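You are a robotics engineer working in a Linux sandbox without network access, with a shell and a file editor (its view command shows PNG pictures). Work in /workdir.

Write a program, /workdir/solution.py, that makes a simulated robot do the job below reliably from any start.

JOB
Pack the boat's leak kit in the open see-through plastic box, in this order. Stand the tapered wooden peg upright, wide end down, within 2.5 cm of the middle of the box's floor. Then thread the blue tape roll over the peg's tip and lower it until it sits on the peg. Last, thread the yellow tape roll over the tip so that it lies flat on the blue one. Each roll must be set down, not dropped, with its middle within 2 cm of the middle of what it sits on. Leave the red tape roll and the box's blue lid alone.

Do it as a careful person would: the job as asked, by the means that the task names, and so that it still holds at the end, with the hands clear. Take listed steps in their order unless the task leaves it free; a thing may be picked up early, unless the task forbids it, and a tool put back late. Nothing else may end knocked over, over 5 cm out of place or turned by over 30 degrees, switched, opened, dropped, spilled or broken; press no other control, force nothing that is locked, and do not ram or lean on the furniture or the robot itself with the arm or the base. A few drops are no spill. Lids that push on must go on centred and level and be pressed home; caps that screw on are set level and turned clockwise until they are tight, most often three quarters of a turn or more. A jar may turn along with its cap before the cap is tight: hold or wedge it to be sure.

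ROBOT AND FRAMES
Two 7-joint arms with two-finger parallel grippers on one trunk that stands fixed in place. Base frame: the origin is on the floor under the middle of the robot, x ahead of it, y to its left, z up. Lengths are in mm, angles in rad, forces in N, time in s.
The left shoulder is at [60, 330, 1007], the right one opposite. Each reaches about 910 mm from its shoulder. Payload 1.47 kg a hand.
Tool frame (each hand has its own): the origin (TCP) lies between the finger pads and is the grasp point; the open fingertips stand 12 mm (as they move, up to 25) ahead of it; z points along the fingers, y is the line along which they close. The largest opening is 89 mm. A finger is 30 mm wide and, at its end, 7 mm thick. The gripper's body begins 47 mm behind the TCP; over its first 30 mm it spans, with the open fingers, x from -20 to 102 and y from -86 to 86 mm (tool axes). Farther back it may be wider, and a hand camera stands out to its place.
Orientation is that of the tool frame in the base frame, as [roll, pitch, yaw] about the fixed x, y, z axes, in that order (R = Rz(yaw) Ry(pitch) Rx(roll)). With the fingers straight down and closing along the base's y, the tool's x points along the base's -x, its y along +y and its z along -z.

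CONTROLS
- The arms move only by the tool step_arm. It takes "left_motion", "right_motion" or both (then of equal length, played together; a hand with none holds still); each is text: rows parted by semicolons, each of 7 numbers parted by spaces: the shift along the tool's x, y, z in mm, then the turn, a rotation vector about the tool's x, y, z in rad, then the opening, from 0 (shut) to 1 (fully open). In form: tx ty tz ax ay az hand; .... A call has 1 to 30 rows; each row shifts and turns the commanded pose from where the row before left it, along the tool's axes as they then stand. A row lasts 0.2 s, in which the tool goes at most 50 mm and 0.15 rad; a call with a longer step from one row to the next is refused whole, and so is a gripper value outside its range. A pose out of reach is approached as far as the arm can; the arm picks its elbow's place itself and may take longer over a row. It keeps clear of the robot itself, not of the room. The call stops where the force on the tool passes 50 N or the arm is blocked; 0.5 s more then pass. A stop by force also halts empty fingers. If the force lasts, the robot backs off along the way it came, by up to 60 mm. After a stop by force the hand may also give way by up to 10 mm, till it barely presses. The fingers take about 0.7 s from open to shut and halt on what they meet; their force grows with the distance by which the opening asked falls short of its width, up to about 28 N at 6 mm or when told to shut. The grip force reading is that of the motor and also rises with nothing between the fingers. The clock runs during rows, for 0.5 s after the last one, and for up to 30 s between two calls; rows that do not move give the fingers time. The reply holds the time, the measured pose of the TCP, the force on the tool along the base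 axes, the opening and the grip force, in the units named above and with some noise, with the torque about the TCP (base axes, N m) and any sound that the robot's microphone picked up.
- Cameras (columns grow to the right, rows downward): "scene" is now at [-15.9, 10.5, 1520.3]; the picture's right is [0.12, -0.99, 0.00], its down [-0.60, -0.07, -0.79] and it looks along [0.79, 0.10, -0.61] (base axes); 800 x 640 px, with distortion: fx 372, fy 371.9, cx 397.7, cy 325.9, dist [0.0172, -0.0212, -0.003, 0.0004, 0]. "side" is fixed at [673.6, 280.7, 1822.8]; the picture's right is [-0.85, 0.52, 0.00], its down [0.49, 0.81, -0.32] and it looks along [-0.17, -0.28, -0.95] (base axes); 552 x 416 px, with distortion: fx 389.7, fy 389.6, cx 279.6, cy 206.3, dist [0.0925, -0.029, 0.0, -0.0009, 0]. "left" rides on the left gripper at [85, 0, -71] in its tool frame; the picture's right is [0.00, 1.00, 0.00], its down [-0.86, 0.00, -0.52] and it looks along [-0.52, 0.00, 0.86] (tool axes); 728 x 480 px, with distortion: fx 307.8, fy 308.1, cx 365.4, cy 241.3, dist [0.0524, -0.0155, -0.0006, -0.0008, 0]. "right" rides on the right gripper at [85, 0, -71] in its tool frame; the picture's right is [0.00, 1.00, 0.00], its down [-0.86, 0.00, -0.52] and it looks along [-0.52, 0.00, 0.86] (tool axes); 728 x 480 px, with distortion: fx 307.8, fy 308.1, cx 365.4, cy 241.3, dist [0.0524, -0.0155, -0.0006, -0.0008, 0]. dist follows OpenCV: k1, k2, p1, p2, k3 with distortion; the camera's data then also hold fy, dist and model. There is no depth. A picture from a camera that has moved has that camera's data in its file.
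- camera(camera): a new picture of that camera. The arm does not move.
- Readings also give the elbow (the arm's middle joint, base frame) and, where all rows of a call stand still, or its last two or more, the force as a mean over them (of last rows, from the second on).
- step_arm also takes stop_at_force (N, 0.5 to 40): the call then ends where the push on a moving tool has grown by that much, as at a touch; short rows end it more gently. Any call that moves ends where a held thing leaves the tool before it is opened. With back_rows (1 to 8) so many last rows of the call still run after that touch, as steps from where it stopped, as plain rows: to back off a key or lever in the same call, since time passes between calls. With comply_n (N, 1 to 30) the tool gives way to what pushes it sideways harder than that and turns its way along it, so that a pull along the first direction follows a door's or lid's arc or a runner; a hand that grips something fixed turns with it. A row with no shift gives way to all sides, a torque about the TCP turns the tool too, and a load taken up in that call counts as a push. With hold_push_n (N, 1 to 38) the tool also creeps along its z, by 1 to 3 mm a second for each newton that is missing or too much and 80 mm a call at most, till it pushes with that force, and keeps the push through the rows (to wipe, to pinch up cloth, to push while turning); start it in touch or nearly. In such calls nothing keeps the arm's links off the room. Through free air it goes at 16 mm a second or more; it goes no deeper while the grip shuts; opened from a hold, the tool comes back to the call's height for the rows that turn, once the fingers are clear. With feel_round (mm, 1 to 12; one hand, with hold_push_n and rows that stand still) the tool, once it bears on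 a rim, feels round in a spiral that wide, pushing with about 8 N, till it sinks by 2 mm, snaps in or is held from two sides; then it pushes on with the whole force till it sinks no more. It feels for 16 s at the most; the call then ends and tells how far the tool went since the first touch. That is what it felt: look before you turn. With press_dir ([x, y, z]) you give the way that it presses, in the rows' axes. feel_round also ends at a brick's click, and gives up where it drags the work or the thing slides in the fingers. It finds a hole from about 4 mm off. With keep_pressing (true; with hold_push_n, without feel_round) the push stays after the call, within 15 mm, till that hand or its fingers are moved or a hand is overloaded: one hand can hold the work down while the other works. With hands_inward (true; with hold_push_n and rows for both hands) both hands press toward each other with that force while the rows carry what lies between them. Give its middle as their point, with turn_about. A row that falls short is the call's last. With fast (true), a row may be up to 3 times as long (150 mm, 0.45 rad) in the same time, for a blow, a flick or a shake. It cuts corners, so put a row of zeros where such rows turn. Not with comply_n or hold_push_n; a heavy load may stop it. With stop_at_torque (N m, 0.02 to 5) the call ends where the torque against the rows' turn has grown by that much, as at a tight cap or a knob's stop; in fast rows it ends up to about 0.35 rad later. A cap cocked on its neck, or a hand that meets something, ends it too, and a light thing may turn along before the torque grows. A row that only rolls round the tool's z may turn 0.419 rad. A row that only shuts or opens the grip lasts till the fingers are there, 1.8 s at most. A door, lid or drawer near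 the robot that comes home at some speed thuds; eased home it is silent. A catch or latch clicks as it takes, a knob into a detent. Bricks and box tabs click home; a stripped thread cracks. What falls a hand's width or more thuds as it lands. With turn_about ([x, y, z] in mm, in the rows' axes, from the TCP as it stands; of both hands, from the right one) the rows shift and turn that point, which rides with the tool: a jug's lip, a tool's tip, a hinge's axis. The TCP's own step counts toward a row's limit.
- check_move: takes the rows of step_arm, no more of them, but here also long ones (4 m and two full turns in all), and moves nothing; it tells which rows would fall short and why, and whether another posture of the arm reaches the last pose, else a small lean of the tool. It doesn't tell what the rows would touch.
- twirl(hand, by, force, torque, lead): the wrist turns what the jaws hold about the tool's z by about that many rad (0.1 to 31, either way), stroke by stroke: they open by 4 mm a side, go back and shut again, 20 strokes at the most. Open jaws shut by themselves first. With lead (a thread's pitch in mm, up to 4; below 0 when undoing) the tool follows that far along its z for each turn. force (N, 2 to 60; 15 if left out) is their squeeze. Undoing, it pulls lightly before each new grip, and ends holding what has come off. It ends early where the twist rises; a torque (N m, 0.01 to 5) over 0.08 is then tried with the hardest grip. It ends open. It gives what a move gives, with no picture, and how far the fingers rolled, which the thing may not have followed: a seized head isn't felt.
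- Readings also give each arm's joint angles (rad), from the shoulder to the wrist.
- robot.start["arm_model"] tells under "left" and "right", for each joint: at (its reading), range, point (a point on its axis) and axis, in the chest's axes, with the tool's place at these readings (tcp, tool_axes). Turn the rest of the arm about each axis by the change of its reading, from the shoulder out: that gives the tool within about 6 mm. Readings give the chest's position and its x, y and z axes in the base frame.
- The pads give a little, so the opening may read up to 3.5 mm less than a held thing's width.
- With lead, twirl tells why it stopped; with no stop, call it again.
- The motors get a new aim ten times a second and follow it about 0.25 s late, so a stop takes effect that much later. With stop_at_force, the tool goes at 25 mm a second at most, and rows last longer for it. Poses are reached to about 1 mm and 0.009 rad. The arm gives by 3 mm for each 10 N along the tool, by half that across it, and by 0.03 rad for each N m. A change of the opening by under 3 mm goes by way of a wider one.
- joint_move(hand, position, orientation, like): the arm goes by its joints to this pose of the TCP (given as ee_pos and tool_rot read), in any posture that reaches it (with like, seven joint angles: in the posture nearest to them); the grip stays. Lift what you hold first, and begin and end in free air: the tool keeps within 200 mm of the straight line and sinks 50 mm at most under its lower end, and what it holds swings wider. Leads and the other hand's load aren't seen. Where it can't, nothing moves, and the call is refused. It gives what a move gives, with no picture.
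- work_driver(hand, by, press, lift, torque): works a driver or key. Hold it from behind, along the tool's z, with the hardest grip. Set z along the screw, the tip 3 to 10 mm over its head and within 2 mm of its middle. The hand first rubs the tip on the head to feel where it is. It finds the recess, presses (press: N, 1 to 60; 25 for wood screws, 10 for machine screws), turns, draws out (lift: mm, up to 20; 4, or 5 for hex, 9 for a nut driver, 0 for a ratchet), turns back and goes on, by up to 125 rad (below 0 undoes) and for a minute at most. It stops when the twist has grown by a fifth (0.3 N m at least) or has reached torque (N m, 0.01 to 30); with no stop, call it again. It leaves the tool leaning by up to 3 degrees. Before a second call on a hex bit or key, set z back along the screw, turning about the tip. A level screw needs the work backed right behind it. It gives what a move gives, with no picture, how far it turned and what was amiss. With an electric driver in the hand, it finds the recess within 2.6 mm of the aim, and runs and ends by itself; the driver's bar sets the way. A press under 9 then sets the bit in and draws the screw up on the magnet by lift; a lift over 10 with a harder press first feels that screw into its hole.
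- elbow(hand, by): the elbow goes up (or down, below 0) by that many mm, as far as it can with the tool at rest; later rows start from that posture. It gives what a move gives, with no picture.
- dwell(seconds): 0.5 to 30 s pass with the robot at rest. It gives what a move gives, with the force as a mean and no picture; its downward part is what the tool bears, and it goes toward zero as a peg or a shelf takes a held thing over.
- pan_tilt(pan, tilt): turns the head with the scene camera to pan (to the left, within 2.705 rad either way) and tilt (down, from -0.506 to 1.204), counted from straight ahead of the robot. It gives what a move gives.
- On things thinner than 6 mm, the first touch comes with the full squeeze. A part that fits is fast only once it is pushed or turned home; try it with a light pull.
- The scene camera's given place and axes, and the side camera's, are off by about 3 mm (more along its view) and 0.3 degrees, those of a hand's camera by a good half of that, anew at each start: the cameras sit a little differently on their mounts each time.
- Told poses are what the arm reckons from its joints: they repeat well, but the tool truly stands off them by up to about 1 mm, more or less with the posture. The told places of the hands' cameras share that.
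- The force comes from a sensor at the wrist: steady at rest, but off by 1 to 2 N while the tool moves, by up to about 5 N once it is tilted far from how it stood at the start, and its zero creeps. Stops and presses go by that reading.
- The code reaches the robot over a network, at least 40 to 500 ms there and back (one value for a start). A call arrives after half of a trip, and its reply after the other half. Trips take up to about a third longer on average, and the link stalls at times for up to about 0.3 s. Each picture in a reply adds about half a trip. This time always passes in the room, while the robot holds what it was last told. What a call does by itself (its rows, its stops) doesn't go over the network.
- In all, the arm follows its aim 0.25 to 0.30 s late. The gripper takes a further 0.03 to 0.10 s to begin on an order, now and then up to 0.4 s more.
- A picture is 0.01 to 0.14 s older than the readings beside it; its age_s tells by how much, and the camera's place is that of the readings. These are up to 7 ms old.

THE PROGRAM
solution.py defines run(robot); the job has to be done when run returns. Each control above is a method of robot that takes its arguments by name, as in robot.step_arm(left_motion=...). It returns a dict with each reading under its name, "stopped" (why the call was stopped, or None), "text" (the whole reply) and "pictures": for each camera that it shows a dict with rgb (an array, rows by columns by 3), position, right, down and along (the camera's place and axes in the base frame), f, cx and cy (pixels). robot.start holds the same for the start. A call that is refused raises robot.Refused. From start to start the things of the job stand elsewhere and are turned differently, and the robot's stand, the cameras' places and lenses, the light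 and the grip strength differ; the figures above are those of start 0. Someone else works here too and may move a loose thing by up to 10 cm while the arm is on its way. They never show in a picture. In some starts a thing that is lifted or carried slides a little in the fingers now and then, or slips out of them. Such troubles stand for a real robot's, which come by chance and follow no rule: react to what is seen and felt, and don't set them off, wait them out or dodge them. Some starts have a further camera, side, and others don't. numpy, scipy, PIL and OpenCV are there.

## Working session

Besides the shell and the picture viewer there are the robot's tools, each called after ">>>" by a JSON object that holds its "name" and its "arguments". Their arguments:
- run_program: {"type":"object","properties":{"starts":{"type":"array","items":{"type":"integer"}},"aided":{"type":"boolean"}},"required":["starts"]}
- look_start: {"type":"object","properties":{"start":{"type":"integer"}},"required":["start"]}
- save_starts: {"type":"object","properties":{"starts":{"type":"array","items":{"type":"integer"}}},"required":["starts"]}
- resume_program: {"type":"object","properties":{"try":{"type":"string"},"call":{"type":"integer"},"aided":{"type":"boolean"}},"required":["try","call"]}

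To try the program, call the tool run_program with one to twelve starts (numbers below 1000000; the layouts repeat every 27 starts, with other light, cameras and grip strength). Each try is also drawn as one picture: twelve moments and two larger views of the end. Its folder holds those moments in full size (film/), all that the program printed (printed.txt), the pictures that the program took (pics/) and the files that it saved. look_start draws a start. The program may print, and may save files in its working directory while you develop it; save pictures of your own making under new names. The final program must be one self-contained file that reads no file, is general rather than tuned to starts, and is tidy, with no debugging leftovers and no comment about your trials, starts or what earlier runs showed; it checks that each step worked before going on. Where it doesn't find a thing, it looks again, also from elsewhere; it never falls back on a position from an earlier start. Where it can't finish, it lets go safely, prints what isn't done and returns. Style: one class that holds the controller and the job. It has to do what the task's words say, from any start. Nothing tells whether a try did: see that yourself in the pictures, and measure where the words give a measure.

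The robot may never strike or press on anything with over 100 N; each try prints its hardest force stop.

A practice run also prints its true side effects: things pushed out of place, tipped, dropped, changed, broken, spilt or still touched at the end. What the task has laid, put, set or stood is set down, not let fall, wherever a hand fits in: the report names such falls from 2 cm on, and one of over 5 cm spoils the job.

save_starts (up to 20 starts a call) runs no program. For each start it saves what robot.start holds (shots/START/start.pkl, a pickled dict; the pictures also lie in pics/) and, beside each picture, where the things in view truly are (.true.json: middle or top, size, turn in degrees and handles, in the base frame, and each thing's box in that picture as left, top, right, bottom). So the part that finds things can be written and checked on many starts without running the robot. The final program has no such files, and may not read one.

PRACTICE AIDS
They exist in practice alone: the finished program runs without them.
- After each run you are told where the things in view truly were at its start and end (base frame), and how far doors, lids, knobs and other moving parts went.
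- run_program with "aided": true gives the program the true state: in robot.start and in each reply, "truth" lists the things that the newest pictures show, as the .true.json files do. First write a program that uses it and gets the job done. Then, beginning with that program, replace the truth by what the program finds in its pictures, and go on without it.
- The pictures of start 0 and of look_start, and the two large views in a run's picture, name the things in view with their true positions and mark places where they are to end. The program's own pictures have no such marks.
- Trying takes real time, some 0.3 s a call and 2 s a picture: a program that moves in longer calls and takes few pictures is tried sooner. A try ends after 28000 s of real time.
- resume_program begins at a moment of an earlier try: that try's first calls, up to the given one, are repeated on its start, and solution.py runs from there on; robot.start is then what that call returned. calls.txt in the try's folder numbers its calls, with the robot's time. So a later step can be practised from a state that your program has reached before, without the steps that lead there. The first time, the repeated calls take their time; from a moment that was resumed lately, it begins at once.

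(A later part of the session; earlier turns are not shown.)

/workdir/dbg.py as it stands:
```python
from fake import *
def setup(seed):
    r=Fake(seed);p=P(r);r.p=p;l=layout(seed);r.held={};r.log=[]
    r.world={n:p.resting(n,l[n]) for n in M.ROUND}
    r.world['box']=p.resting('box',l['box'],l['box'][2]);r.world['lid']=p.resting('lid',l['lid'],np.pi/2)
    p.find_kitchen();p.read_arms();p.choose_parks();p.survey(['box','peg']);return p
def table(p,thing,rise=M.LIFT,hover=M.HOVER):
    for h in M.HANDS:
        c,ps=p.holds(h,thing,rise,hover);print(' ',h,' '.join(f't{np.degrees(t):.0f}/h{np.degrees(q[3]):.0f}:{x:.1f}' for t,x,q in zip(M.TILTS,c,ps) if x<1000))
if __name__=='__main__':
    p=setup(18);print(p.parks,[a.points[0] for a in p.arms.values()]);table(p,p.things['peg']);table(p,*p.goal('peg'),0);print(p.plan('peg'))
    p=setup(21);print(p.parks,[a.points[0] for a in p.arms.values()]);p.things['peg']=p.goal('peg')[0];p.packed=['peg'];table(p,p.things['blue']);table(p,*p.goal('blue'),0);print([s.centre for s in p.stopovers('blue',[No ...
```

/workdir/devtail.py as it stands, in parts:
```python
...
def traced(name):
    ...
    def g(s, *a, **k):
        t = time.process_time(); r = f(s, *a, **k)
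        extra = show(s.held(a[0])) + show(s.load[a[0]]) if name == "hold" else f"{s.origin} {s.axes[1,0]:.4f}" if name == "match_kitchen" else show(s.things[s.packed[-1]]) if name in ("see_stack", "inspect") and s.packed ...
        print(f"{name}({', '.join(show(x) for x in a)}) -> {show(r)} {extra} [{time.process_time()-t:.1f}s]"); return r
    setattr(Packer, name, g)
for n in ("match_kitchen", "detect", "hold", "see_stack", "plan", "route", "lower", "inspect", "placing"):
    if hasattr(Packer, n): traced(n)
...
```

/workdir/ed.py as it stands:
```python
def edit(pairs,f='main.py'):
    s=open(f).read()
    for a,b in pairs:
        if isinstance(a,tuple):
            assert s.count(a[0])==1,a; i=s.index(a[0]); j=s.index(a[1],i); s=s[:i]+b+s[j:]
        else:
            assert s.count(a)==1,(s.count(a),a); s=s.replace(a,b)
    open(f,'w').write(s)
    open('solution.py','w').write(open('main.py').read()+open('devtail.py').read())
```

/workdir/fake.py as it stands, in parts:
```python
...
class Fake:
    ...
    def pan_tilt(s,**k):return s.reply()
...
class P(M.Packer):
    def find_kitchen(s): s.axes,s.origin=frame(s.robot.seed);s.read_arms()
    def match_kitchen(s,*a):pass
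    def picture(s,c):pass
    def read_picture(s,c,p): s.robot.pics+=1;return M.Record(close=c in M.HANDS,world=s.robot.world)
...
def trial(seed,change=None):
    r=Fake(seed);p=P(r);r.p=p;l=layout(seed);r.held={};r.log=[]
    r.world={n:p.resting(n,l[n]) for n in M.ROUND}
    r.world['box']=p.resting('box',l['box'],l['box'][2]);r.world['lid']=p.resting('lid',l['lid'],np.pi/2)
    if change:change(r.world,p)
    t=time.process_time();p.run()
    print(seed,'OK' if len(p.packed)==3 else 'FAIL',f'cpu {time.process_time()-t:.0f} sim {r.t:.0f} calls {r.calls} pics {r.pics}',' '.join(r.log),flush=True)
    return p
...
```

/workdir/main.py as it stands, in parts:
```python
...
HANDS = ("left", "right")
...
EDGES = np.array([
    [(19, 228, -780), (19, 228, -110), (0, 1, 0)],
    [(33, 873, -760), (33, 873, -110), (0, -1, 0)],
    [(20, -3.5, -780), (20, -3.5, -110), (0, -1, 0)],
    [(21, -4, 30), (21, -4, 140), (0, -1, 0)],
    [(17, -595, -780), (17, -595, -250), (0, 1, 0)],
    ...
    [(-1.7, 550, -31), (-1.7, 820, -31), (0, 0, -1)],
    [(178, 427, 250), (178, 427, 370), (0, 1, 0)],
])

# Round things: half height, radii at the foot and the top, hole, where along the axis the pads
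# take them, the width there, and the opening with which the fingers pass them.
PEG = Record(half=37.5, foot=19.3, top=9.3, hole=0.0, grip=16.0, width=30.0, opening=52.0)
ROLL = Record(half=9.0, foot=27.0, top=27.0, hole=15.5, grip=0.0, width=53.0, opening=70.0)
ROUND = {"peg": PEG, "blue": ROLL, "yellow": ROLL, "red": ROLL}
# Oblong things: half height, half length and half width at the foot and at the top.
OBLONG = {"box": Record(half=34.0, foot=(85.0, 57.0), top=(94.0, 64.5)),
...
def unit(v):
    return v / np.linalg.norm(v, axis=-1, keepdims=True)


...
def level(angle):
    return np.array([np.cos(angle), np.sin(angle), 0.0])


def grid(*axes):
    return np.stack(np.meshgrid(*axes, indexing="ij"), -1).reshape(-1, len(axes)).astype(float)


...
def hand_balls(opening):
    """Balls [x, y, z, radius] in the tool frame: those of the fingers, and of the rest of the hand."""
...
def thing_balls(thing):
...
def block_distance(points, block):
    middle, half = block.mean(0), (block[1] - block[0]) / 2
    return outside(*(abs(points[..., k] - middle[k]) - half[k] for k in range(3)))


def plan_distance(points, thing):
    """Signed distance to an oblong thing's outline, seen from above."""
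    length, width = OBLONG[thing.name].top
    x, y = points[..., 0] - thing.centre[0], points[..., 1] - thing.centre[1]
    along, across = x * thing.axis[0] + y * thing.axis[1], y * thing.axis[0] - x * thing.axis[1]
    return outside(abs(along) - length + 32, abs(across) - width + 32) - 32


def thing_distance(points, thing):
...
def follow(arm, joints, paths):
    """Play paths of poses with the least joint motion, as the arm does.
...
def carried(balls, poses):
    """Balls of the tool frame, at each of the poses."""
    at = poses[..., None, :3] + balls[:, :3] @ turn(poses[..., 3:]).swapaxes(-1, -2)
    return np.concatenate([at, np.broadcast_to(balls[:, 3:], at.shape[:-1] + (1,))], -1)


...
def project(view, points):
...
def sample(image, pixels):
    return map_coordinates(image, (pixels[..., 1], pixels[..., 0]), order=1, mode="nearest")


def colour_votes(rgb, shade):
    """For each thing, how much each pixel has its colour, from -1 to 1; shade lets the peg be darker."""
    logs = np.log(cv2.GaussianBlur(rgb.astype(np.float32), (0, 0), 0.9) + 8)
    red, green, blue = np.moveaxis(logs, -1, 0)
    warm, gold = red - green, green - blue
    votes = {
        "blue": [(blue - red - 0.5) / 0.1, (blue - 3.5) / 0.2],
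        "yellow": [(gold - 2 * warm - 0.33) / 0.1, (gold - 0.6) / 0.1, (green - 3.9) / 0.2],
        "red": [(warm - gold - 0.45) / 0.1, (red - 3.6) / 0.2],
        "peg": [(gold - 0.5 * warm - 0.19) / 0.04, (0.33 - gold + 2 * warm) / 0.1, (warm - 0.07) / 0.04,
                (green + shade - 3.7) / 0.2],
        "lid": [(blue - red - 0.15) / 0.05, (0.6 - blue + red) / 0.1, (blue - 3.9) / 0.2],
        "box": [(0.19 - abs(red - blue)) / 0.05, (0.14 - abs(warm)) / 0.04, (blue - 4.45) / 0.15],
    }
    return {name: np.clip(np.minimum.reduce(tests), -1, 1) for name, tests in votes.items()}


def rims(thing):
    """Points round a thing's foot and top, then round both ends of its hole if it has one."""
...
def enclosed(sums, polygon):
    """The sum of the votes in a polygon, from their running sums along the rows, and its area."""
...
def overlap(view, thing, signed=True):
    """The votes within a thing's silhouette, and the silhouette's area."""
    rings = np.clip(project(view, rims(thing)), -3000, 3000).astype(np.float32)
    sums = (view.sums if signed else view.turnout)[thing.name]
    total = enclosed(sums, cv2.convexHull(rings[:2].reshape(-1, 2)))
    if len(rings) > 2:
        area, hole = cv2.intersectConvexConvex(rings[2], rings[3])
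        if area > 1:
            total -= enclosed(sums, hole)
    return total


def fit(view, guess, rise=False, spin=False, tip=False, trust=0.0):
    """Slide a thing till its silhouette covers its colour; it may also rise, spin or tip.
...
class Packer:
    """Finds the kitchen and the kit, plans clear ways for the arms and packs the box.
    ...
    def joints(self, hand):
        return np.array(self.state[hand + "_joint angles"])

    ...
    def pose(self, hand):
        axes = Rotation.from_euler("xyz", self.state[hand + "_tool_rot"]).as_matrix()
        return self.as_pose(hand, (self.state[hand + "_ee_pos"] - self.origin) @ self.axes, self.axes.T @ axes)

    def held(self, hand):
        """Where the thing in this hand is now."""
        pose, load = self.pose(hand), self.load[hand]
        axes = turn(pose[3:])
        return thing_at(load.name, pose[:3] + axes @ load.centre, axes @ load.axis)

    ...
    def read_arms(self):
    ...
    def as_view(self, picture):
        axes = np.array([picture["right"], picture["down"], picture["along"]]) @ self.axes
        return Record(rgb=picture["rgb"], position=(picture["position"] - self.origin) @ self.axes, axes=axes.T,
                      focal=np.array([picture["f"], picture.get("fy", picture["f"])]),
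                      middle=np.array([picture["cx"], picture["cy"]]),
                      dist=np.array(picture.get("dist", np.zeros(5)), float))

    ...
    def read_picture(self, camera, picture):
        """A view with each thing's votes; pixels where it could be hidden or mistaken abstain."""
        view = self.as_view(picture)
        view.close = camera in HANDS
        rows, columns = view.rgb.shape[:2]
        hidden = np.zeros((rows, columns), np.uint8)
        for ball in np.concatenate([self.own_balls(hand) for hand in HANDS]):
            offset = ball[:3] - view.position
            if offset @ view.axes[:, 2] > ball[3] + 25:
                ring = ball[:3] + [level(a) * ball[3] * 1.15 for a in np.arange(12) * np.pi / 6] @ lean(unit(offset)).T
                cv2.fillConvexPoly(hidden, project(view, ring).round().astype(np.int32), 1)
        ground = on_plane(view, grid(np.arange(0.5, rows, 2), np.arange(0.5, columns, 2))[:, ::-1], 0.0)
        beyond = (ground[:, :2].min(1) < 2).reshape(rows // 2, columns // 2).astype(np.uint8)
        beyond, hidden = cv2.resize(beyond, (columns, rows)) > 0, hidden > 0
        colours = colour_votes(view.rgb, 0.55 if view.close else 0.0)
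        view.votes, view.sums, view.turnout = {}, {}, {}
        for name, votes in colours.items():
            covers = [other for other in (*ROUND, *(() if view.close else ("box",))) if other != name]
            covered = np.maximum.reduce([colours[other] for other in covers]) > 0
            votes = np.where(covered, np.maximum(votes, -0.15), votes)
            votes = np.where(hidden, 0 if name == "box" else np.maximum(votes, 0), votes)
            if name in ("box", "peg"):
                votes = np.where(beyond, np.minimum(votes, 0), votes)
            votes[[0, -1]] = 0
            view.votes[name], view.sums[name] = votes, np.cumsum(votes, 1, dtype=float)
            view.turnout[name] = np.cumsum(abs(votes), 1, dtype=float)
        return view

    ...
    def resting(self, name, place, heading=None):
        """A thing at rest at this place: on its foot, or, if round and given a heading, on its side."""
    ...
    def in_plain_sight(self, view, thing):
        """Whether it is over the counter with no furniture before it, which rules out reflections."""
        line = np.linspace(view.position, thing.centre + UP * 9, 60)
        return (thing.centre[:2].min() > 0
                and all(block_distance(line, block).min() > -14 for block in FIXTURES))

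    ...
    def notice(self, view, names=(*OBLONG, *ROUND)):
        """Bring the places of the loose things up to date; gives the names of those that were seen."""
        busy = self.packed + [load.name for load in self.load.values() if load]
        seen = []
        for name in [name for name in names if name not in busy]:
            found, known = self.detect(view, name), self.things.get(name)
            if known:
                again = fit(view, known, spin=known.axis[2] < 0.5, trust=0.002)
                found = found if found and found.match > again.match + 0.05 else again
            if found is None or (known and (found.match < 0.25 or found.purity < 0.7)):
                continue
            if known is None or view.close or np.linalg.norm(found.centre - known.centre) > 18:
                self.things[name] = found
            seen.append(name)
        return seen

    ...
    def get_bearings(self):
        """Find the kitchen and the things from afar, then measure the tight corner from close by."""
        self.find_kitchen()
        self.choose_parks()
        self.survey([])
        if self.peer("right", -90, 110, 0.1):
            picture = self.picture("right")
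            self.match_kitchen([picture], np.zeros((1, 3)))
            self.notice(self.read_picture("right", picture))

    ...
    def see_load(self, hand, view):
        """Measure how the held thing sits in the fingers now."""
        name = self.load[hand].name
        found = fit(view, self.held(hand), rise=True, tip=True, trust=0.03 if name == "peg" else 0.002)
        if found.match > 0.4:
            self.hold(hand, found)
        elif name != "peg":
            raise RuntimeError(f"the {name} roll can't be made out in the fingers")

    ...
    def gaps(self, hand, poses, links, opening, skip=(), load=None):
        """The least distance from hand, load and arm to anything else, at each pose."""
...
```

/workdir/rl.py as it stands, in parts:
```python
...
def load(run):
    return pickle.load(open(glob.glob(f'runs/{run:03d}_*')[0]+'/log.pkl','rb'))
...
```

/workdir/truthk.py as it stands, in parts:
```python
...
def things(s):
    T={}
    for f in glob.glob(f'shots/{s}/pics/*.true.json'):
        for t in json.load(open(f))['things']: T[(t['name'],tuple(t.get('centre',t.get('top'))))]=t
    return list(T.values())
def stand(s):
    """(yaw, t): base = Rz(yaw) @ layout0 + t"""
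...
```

```bash
cd /workdir && python - <<'EOF'
from ed import edit
edit([
('''    [(178, 427, 250), (178, 427, 370), (0, 1, 0)],
])
''','''    [(178, 427, 250), (178, 427, 370), (0, 1, 0)],
])
CORNER_EDGES = np.array([
    [(19, 227.5, -260), (19, 227.5, -110), (0, 1, 0)],
    [(21, -4, 30), (21, -4, 130), (0, -1, 0)],
    [(0, 0, -25), (0, 0, -3), (0, -1, 0)],
    [(0, 220, -31), (0, 380, -31), (0, 0, -1)],
])
'''),
('''def colour_votes(''','''def edge_contrast(views, edges, stands, reach):
    """How well the edges show, for each guess of the present frame's x, y and turn in the true one."""
    points = np.concatenate([np.linspace(a, b, 8) for a, b, _ in edges])
    axes = Rotation.from_euler("z", stands[:, 2:]).as_matrix()
    at, light = (points - np.insert(stands[:, None, :2], 2, 0, -1)) @ axes, np.repeat(edges[:, 2], 8, 0) @ axes
    total = 0
    for view in views:
        image = cv2.GaussianBlur(view.rgb[..., 2].astype(np.float32), (0, 0), reach / 1.5)
        pixels = project(view, at)
        across = reach * unit(project(view, at + light) - pixels + 1e-9)
        bright, dark = sample(image, pixels + across), sample(image, pixels - across)
        shown = ((pixels > 0) & (pixels < image.shape[::-1])).all(-1)
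        total += (shown * np.clip((bright - dark) / np.percentile(image, 90), -0.2, 0.6)).mean(1)
    return total / len(views)


def colour_votes('''),
("shade lets the peg be darker","shade allows for darker ones"),
("(blue - 3.5) / 0.2]","(blue + shade - 3.65) / 0.2]"),
("(green - 3.9) / 0.2],\n        \"red\"","(green + shade - 3.9) / 0.2],\n        \"red\""),
("0.55 if view.close else 0.0","0.55 if view.close else 0.1"),
(('''    def match_kitchen(''','''    def picture('''),
'''    def move_frame(self, stand):
        self.axes = self.axes @ Rotation.from_euler("z", -stand[2]).as_matrix()
        self.origin = self.origin - self.axes[:, :2] @ stand[:2]
        self.read_arms()

    def match_kitchen(self, pictures):
        """Fit the unit's edges to the pictures, and take on its frame if they are there."""
        views = [self.as_view(picture) for picture in pictures]
        stands = grid(np.arange(-850, -300, 30), np.arange(-200, 1200, 35), np.radians(np.arange(-72, 73, 4)))
        stands = stands[np.argsort(-edge_contrast(views, EDGES, stands, 12))[:8]]
        around = grid(*[(-1, 0, 1)] * 3) * (1, 1, 0.002)
        for step, reach in np.repeat([(12, 8), (8, 6), (4, 4), (2, 3), (1, 3), (0.5, 3)], 4, 0):
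            stands = np.unique((stands[:, None] + around * step).reshape(-1, 3).round(4), axis=0)
            scores = edge_contrast(views, EDGES, stands, reach)
            stands = stands[np.argsort(-scores)[:8]]
        if scores.max() < 0.12:
            return False
        self.move_frame(stands[0])
        return True

    def match_corner(self, picture):
        stands = grid(np.arange(-12, 12.5, 0.5), np.arange(-12, 12.5, 0.5), [0])
        scores = edge_contrast([self.as_view(picture)], CORNER_EDGES, stands, 1.5)
        if scores.max() > 0.2:
            self.move_frame(stands[scores.argmax()])

    def find_kitchen(self):
        cameras = ("scene",) + HANDS
        if self.match_kitchen([self.robot.start["pictures"][camera] for camera in cameras]):
            return
        for pan in (0.0, 0.7, -0.7):
            self.state = self.robot.pan_tilt(pan=pan, tilt=0.85)
            if self.match_kitchen([self.picture(camera) for camera in cameras]):
                return
        raise RuntimeError("the counter is not in sight")

'''),
("self.match_kitchen([picture], np.zeros((1, 3)))","self.match_corner(picture)"),
('''        area, hole = cv2.intersectConvexConvex(rings[2], rings[3])
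        if area > 1:
            total -= enclosed(sums, hole)
''','''        total -= enclosed(sums, rings[3 if (view.position - thing.centre) @ thing.axis > 0 else 2])
'''),
('''        return (thing.centre[:2].min() > 0
''','''        return (0 < thing.centre[0] < 600 and 0 < thing.centre[1] < 1400
'''),
('''            if found is None or (known and (found.match < 0.25 or found.purity < 0.7)):''',
'''            if found is None or (known and (found.match < (0.25 if view.close else 0.6) or found.purity < 0.65)):'''),
('''        found = fit(view, self.held(hand), rise=True, tip=True, trust=0.03 if name == "peg" else 0.002)
''','''        found = fit(view, self.held(hand), rise=True, trust=0.03 if name == "peg" else 0.002)
        tipped = fit(view, found, rise=True, tip=True, trust=0.01)
        found = tipped if tipped.match > found.match + 0.08 else found
'''),
])
edit([("def match_kitchen(s","def match_corner(s")],'fake.py')
edit([('if name == "match_kitchen"','if name[:5] == "match"'),('("match_kitchen", "detect", ','("match_kitchen", "match_corner", "detect", ')],'devtail.py')
EOF
```

```text
(no output)
```

>>> {"name": "run_program", "arguments": {"starts": [7], "aided": true}}

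```text
start 7: the program ran to its end; ended at 140 s after 65 calls; force stops 0; side effects: none; picture: runs/007_start7/film.png
truly, at the start (base frame, mm): softwood bung middle [636.0, -10.0, 947.0], turned 56.0 degrees; blue box top [630.0, -240.0, 914.0], turned 102.0 degrees; insulating tape roll middle [637.0, 80.0, 919.0], turned 64.0 degrees; insulating tape roll middle [673.0, 159.0, 919.0], turned 9.0 degrees; food box middle [630.0, -240.0, 944.0], turned 102.0 degrees; upper basket key middle [736.0, -165.0, 1180.0], slid to -0.0 (shut 0.0, open 3.0); lower basket key middle [736.0, -165.0, 1070.0], slid to -0.0 (shut 0.0, open 3.0); insulating tape roll middle [630.0, 250.0, 919.0], turned -90.0 degrees; air fryer heat dial middle [724.0, -165.0, 985.0], turned to 140.0 degrees (shut 0.0, open 210.0)
truly, at the end (base frame, mm): softwood bung middle [632.0, -239.0, 951.0], turned 65.0 degrees; blue box top [630.0, -240.0, 914.0], turned 102.0 degrees; insulating tape roll middle [632.0, -239.0, 961.0], turned 44.0 degrees; insulating tape roll middle [634.0, -240.0, 979.0], turned -31.0 degrees; food box middle [630.0, -240.0, 944.0], turned 102.0 degrees; insulating tape roll middle [630.0, 250.0, 919.0], turned -90.0 degrees; upper basket key middle [736.0, -165.0, 1180.0], slid to -0.0 (shut 0.0, open 3.0); lower basket key middle [736.0, -165.0, 1070.0], slid to -0.0 (shut 0.0, open 3.0); air fryer heat dial middle [724.0, -165.0, 985.0], turned to 140.0 degrees (shut 0.0, open 210.0); lid middle [700.0, 430.0, 915.0], turned -90.0 degrees; microwave door middle [658.0, -594.0, 1222.0], turned to 0.0 degrees (shut 0.0, open 100.0)
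truly, parts that move: upper basket key slides from 0 (shut) to 3 (open) mm: -0 at the start, -0 to -0 on the way, -0 at the end; lower basket key slides from 0 (shut) to 3 (open) mm: -0 at the start, -0 to -0 on the way, -0 at the end; air fryer heat dial turns from 0 (shut) to 210 (open) degrees: 140 at the start, 140 to 140 on the way, 140 at the end; microwave door turns from 0 (shut) to 100 (open) degrees: 0 at the start, 0 to 0 on the way, 0 at the end; upper air fryer drawer slides from 0 (shut) to 220 (open) mm: 0 at the start, 0 to 0 on the way, 0 at the end; lower air fryer drawer slides from 0 (shut) to 220 (open) mm: 0 at the start, 0 to 0 on the way, 0 at the end; dry goods drawer slides from 0 (shut) to 450 (open) mm: 0 at the start, 0 to 0 on the way, 0 at the end; mug cupboard door turns from 0 (shut) to 100 (open) degrees: 0 at the start, 0 to 0 on the way, 0 at the end
34) -> [ 61.26 108.96  85.29  -0.     0.78   0.  ]  [0.0s]
route(right, [ -0.37 108.98 128.1   -0.     0.78   0.  ]) -> [[ 55.   457.86 115.35   0.56   0.79   0.  ] [ 51.59 305.91 134.93   0.39   0.79   0.  ] [ 79.38 213.02 159.56   0.17   0.79   0.  ] [ -0.37 108.98 128.1   -0.     0.78   0.  ]]  [0.7s]
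  #54 t122 r 23r [ -2.3 109.4 129.1] [-0. 45. -0.] F[1.2, 0.0, -0.7] op52.5 g25.4   
  #55 camera right
hold(right, <yellow [  3.6 108.5 109.6] [-0.  0.  1.] m0.90 p0.99>) -> None <yellow [  3.6 108.5 109.6] [-0.  0.  1.] m0.00 p0.00><yellow [-9.5  0.9 18. ] [ 0.7  -0.   -0.71] m0.00 p0.00> [0.0s]
detect(<>, box) -> <box [ 65.1 107.6  34. ] [-0.21  0.98  0.  ] m0.55 p0.82>  [0.1s]
see_stack(<>) -> True <blue [ 68.5 108.5  48.2] [-0.02  0.    1.  ] m0.83 p0.86> [0.0s]
placing(right, <yellow [ 68.5 108.5  66.2] [0. 0. 1.] m0.00 p0.00>, 37.807069290492734) -> [ 62.52 109.36  85.69  -0.     0.78   0.  ]  [0.0s]
route(right, [ 62.52 109.36 123.5   -0.     0.78   0.  ]) -> [array([ 62.52, 109.36, 123.5 ,  -0.  ,   0.78,   0.  ])]  [0.0s]
  #56 t124 r 4r [ 62.9 108.3 122.9] [-0. 45. -0.] F[1.2, -0.3, -0.6] op52.5 g25.5   
  #57 camera right
hold(right, <yellow [ 68.3 108.  103.2] [-0.  0.  1.] m0.91 p0.98>) -> None <yellow [ 68.3 108.  103.2] [-0.  0.  1.] m0.00 p0.00><yellow [-10.    0.2  17.8] [ 0.7  -0.   -0.71] m0.00 p0.00> [0.0s]
  #58 t126 r 2r [ 62.9 109.5 118.2] [-0. 45. -0.] F[1.0, -0.4, -0.4] op52.5 g25.6 3.5  
  #59 t129 r 11r [ 63.3 108.4  92.9] [-0. 44. -0.] F[1.4, -0.7, -0.2] op52.5 g25.4 3.5  
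  #60 t132 r 24r [ 62.5 108.3  87.6] [ 0. 45. -0.] F[1.0, -0.7, 0.6] op52.5 g25.4 3.5 stopped in row 11 (right hand): the force on the tool changed by as much as was asked; the commanded pose now lies on the row's line, as far along as the tool got 
lower(right, [ 63.02 108.72  85.92  -0.     0.78   0.  ]) -> 1.7808253645133476  [0.0s]
  #62 t134 r 3r [ 62.7 108.3  87.8] [ 0. 45. -0.] F[1.3, -0.7, 0.2] op70.0 g0.0   
  #63 t136 r 5r [ 62.5 107.7 123.7] [ 0. 45. -0.] F[1.3, -0.8, -0.2] op70.0 g0.0   
  #64 camera right
detect(<>, box) -> <box [ 64.6 107.3  34. ] [-0.21  0.98  0.  ] m0.37 p0.79>  [0.1s]
inspect(yellow, <>) -> None <yellow [ 68.5 107.6  67.4] [ 0.05 -0.02  1.  ] m0.93 p0.98> [0.1s]
route(right, [-191.66   68.    226.9     0.17    0.      0.  ]) -> [array([-191.66,   68.  ,  226.9 ,    0.17,    0.  ,    0.  ])]  [0.0s]
  #65 t140 r 10r [-191.7   68.2  227.2] [10.  0.  0.] F[0.2, 0.3, 0.1] op70.0 g0.1   
frame [ 564.85 -348.44  910.  ] [1. 0. 0.]
```

```bash
cd /workdir; sed -n '/^inspect(peg/,$p' runs/007_start7/printed.txt | grep -v -e 'lid)' -e 'red)' -e '^route' -e '^detect.*None' | cut -c1-170 | head -90
```

```text
inspect(peg, <>) -> None <peg [ 67.  108.3  41.5] [0. 0. 1.] m0.73 p0.78> [0.1s]
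plan(blue) -> <plan right [ 68.09 425.03  29.24   0.52   0.61  -0.  ] None>  [1.8s]
  #27 t68 r 9r [ 34.1 404.4  84.7] [30. 35. -0.] F[0.3, -0.6, -0.7] op70.5 g0.1   
  #28 camera right
detect(<>, blue) -> <blue [ 72.3 427.9   9. ] [0. 0. 1.] m0.92 p0.98>  [0.0s]
detect(<>, yellow) -> <yellow [108.3 507.4   9. ] [0. 0. 1.] m0.82 p1.00>  [0.0s]
  #29 t71 r 4r [ 43.3 411.7  71.5] [30. 35. -0.] F[0.7, -0.1, 0.1] op70.5 g0.2 6.0  
  #30 t74 r 13r [ 68.3 425.4  29.1] [30. 35.  0.] F[1.0, -0.5, -0.2] op70.5 g0.0 6.0  
  #31 camera right
  #32 t76 r 3r [ 68.  425.6  29.1] [30. 35.  0.] F[1.2, -0.5, -0.2] op52.8 g25.6   
hold(right, <blue [ 72.1 427.3   9. ] [0. 0. 1.] m0.95 p0.97>) -> None <blue [ 72.1 427.3   9. ] [-0. -0.  1.] m0.00 p0.00><blue [-7.9  0.7 19. ] [ 0.58 -0.   -0.82] m0.0
  #33 t78 r 4r [ 67.6 425.9  49.4] [30. 35. -0.] F[1.1, -0.1, -0.7] op52.8 g25.7   
  #34 camera scene
placing(right, <blue [ 67.  108.3  41.5] [0. 0. 1.] m0.00 p0.00>, 62.49999999999999) -> [ 62.46 108.11  61.6    0.17   0.61   0.01]  [0.0s]
  #35 t83 r 18r [ 19.6 100.8 128.6] [10. 35.  0.] F[1.0, 0.1, -0.3] op52.8 g26.2   
  #36 camera right
hold(right, <blue [ 24.  101.2 107.3] [ 0. -0.  1.] m0.86 p0.89>) -> None <blue [ 24.  101.2 107.3] [ 0. -0.  1.] m0.00 p0.00><blue [-8.7  0.5 20. ] [ 0.58 -0.   -0.82] m
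detect(<>, box) -> <box [ 64.9 107.5  34. ] [ 0.22 -0.98  0.  ] m0.60 p0.86>  [0.1s]
see_stack(<>) -> True <peg [ 66.3 108.2  41.5] [0. 0. 1.] m0.73 p0.78> [0.0s]
placing(right, <blue [ 66.3 108.2  41.5] [0. 0. 1.] m0.00 p0.00>, 62.49999999999999) -> [ 61.86 107.82  62.81   0.17   0.61   0.01]  [0.0s]
  #37 t85 r 3r [ 62.6 108.1 125.5] [10. 35.  0.] F[0.9, -0.7, -0.1] op52.8 g26.0   
  #38 camera right
hold(right, <blue [ 66.8 108.3 104.4] [ 0. -0.  1.] m0.81 p0.83>) -> None <blue [ 66.8 108.3 104.4] [ 0. -0.  1.] m0.00 p0.00><blue [-8.7  0.6 19.7] [ 0.58 -0.   -0.82] m
  #39 t87 r 3r [ 61.4 107.6 118.5] [10. 35.  0.] F[1.1, -0.5, -0.2] op52.8 g25.9 3.5  
  #40 t92 r 20r [ 61.7 107.9  71.5] [10. 35.  0.] F[1.4, -0.3, 2.3] op52.8 g26.4 3.5  
  #41 t94 r 27r [ 61.7 107.9  71. ] [10. 35.  0.] F[1.6, -0.6, 1.1] op52.8 g25.9 3.5 stopped in row 6 (right hand): the force on the tool changed by as much as was asked;
lower(right, [ 62.   108.04  62.6    0.17   0.61   0.01]) -> 8.50132631703643  [0.0s]
  #43 t96 r 3r [ 61.7 107.9  71.1] [10. 35.  0.] F[1.3, -0.7, 0.0] op70.0 g0.1   
  #44 t98 r 6r [ 61.4 107.5 124.8] [10. 35.  0.] F[0.8, -0.4, -0.5] op70.0 g0.0   
  #45 camera right
detect(<>, box) -> <box [ 64.6 107.5  34. ] [-0.21  0.98  0.  ] m0.43 p0.80>  [0.1s]
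inspect(blue, <>) -> None <blue [ 66.4 108.2  48.2] [-0.02  0.    1.  ] m0.83 p0.86> [0.2s]
plan(yellow) -> <plan right [103.91 503.77  28.76   0.7    0.79  -0.  ] None>  [1.9s]
  #46 t106 r 16r [ 65.7 472.1  77. ] [40. 45. -0.] F[0.9, -0.3, -0.6] op70.0 g0.2   
  #47 camera right
detect(<>, yellow) -> <yellow [108.3 506.2   9. ] [0. 0. 1.] m0.84 p1.00>  [0.0s]
  #48 t108 r 4r [ 76.6 480.1  64.3] [40. 45. -0.] F[1.3, -0.8, -0.7] op70.0 g0.1 6.0  
  #49 t112 r 13r [104.1 503.4  28.4] [40. 45.  0.] F[1.0, -0.9, -1.1] op70.0 g0.1 6.0  
  #50 camera right
  #51 t114 r 3r [104.1 503.   28.1] [40. 45.  0.] F[0.8, -0.9, -1.0] op52.5 g25.5   
hold(right, <yellow [108.5 505.8   9. ] [0. 0. 1.] m0.99 p1.00>) -> None <yellow [108.5 505.8   9. ] [ 0. -0.  1.] m0.00 p0.00><yellow [-9.8  0.8 17.2] [ 0.7  -0.   -0.71
  #52 t116 r 4r [103.6 502.8  48.9] [40. 45.  0.] F[1.2, -0.7, -1.4] op52.5 g25.9   
  #53 camera scene
placing(right, <yellow [ 66.4 108.2  66.2] [0. 0. 1.] m0.00 p0.00>, 37.807069290492734) -> [ 61.26 108.96  85.29  -0.     0.78   0.  ]  [0.0s]
  #54 t122 r 23r [ -2.3 109.4 129.1] [-0. 45. -0.] F[1.2, 0.0, -0.7] op52.5 g25.4   
  #55 camera right
hold(right, <yellow [  3.6 108.5 109.6] [-0.  0.  1.] m0.90 p0.99>) -> None <yellow [  3.6 108.5 109.6] [-0.  0.  1.] m0.00 p0.00><yellow [-9.5  0.9 18. ] [ 0.7  -0.   -0
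detect(<>, box) -> <box [ 65.1 107.6  34. ] [-0.21  0.98  0.  ] m0.55 p0.82>  [0.1s]
see_stack(<>) -> True <blue [ 68.5 108.5  48.2] [-0.02  0.    1.  ] m0.83 p0.86> [0.0s]
placing(right, <yellow [ 68.5 108.5  66.2] [0. 0. 1.] m0.00 p0.00>, 37.807069290492734) -> [ 62.52 109.36  85.69  -0.     0.78   0.  ]  [0.0s]
  #56 t124 r 4r [ 62.9 108.3 122.9] [-0. 45. -0.] F[1.2, -0.3, -0.6] op52.5 g25.5   
  #57 camera right
hold(right, <yellow [ 68.3 108.  103.2] [-0.  0.  1.] m0.91 p0.98>) -> None <yellow [ 68.3 108.  103.2] [-0.  0.  1.] m0.00 p0.00><yellow [-10.    0.2  17.8] [ 0.7  -0.  
  #58 t126 r 2r [ 62.9 109.5 118.2] [-0. 45. -0.] F[1.0, -0.4, -0.4] op52.5 g25.6 3.5  
  #59 t129 r 11r [ 63.3 108.4  92.9] [-0. 44. -0.] F[1.4, -0.7, -0.2] op52.5 g25.4 3.5  
  #60 t132 r 24r [ 62.5 108.3  87.6] [ 0. 45. -0.] F[1.0, -0.7, 0.6] op52.5 g25.4 3.5 stopped in row 11 (right hand): the force on the tool changed by as much as was aske
lower(right, [ 63.02 108.72  85.92  -0.     0.78   0.  ]) -> 1.7808253645133476  [0.0s]
  #62 t134 r 3r [ 62.7 108.3  87.8] [ 0. 45. -0.] F[1.3, -0.7, 0.2] op70.0 g0.0   
  #63 t136 r 5r [ 62.5 107.7 123.7] [ 0. 45. -0.] F[1.3, -0.8, -0.2] op70.0 g0.0   
  #64 camera right
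detect(<>, box) -> <box [ 64.6 107.3  34. ] [-0.21  0.98  0.  ] m0.37 p0.79>  [0.1s]
inspect(yellow, <>) -> None <yellow [ 68.5 107.6  67.4] [ 0.05 -0.02  1.  ] m0.93 p0.98> [0.1s]
  #65 t140 r 10r [-191.7   68.2  227.2] [10.  0.  0.] F[0.2, 0.3, 0.1] op70.0 g0.1   
frame [ 564.85 -348.44  910.  ] [1. 0. 0.]
```

```bash
cd /workdir && export OMP_NUM_THREADS=1; python - <<'EOF'
from ed import edit
edit([("SEAT = 2 * PEG.half * (PEG.foot - ROLL.hole) / (PEG.foot - PEG.top)","SEAT = 38.0                                       # height on the peg at which it fills a roll's hole")])
EOF
cat >> dbg.py <<'EOF'
def why(p,hand,poses,load=None,opening=None):
    links,strain=M.follow(p.arms[hand],p.joints(hand),poses[None])
    opening=opening or p.opening[hand] or p.state[hand+'_opening'];load=p.load[hand]
    tool=np.concatenate(list(M.hand_balls(opening))+([M.thing_balls(load)] if load else []))
    b=np.r_[M.carried(tool,poses[-1]),links[0,-1]];out=[]
    for k,B in enumerate([M.COUNTER,*M.FIXTURES]):
        g=M.block_distance(b[:,:3],B)-b[:,3];out.append((g.min().round(),f'fix{k-1}',g.argmin()-len(tool)))
    for n,t in p.things.items():
        g=M.thing_distance(b[:,:3],t)-b[:,3];out.append((g.min().round(),n,g.argmin()-len(tool)))
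    print('   strain',strain[0,-1].round(1),strain.max().round(1),'gap',p.gaps(hand,poses[None,-1:],links[:,-1:],opening,load=load).round(),[(float(a),b,int(c)) for a,b,c in sorted(out)[:3]])
def watch():
    old=M.Packer.route
    def route(p,hand,goal):
        try:return old(p,hand,goal)
        except RuntimeError:
            print('  route fail',hand,p.pose(hand),goal);why(p,hand,p.pose(hand)[None]);why(p,hand,np.linspace(p.pose(hand),goal,40));raise
    M.Packer.route=route
EOF
python -c "
from dbg import *
watch();trial(18)"
```

```text
18 OK cpu 15 sim 119 calls 60 pics 24 R pick peg h-10 t45 put [ 57. 148.  41.] h0 t45; R pick blue h-20 t45 put [ 57. 148.  51.] h-0 t45; L pick yellow h-0 t45 put [ 60. 440.   9.] h-10 t45; R pick yellow h48 t45 put [ 57. 148.  69.] h20 t45;
```

```bash
cd /workdir && export OMP_NUM_THREADS=1; cat > stress.py <<'EOF'
from dbg import *
watch()
def free(p,world,t):
    P=M.rims(t)[:2].reshape(-1,3);P=np.r_[P,[t.centre]]
    if t.centre[0]<(18 if t.name!='box' else 45):return False
    if min(M.block_distance(P,B).min() for B in M.FIXTURES)<(15 if t.name!='box' else 5):return False
    for o in world.values():
        if o.name!=t.name and (M.plan_distance(P,o) if o.name in M.OBLONG else M.thing_distance(P*(1,1,0)+(0,0,9),o)).min()<15:return False
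    if t.name=='box' and min(M.plan_distance(o.centre,t) for o in world.values() if o.name!='box')<0:return False
    return True
def change(k,mode):
    rng=np.random.default_rng(k)
    def f(world,p):
        name={'move':rng.choice(['peg','blue','yellow']),'box':'box','lie':'peg','edge':rng.choice(['blue','yellow'])}[mode]
        for _ in range(2000):
            c=world[name].centre+M.level(rng.uniform(0,7))*rng.uniform(40,100)
            if mode in('lie','edge'):c=[rng.uniform(20,160),rng.uniform(200,550)]
            t=p.resting(name,c,np.arctan2(*world[name].axis[1::-1])+rng.uniform(-.2,.2) if mode=='box' else None if mode=='move' else rng.uniform(0,7))
            if free(p,world,t):world[name]=t;print('>>',mode,k,name,t.centre.round(),t.axis,end=' ');return
    return f
if __name__=='__main__':
    for k in map(int,sys.argv[2:]): trial(k%27,change(k,sys.argv[1]))
EOF
(python -c "
from dbg import *
watch()
for s in range(27):trial(s)" > f1.txt 2>&1; python stress.py lie $(seq 100 126) > f3.txt 2>&1) > /dev/null 2>&1 &
(python stress.py move $(seq 0 53) > f2.txt 2>&1; python stress.py box $(seq 200 226) > f4.txt 2>&1) > /dev/null 2>&1 &
```

```text
(no output)
```

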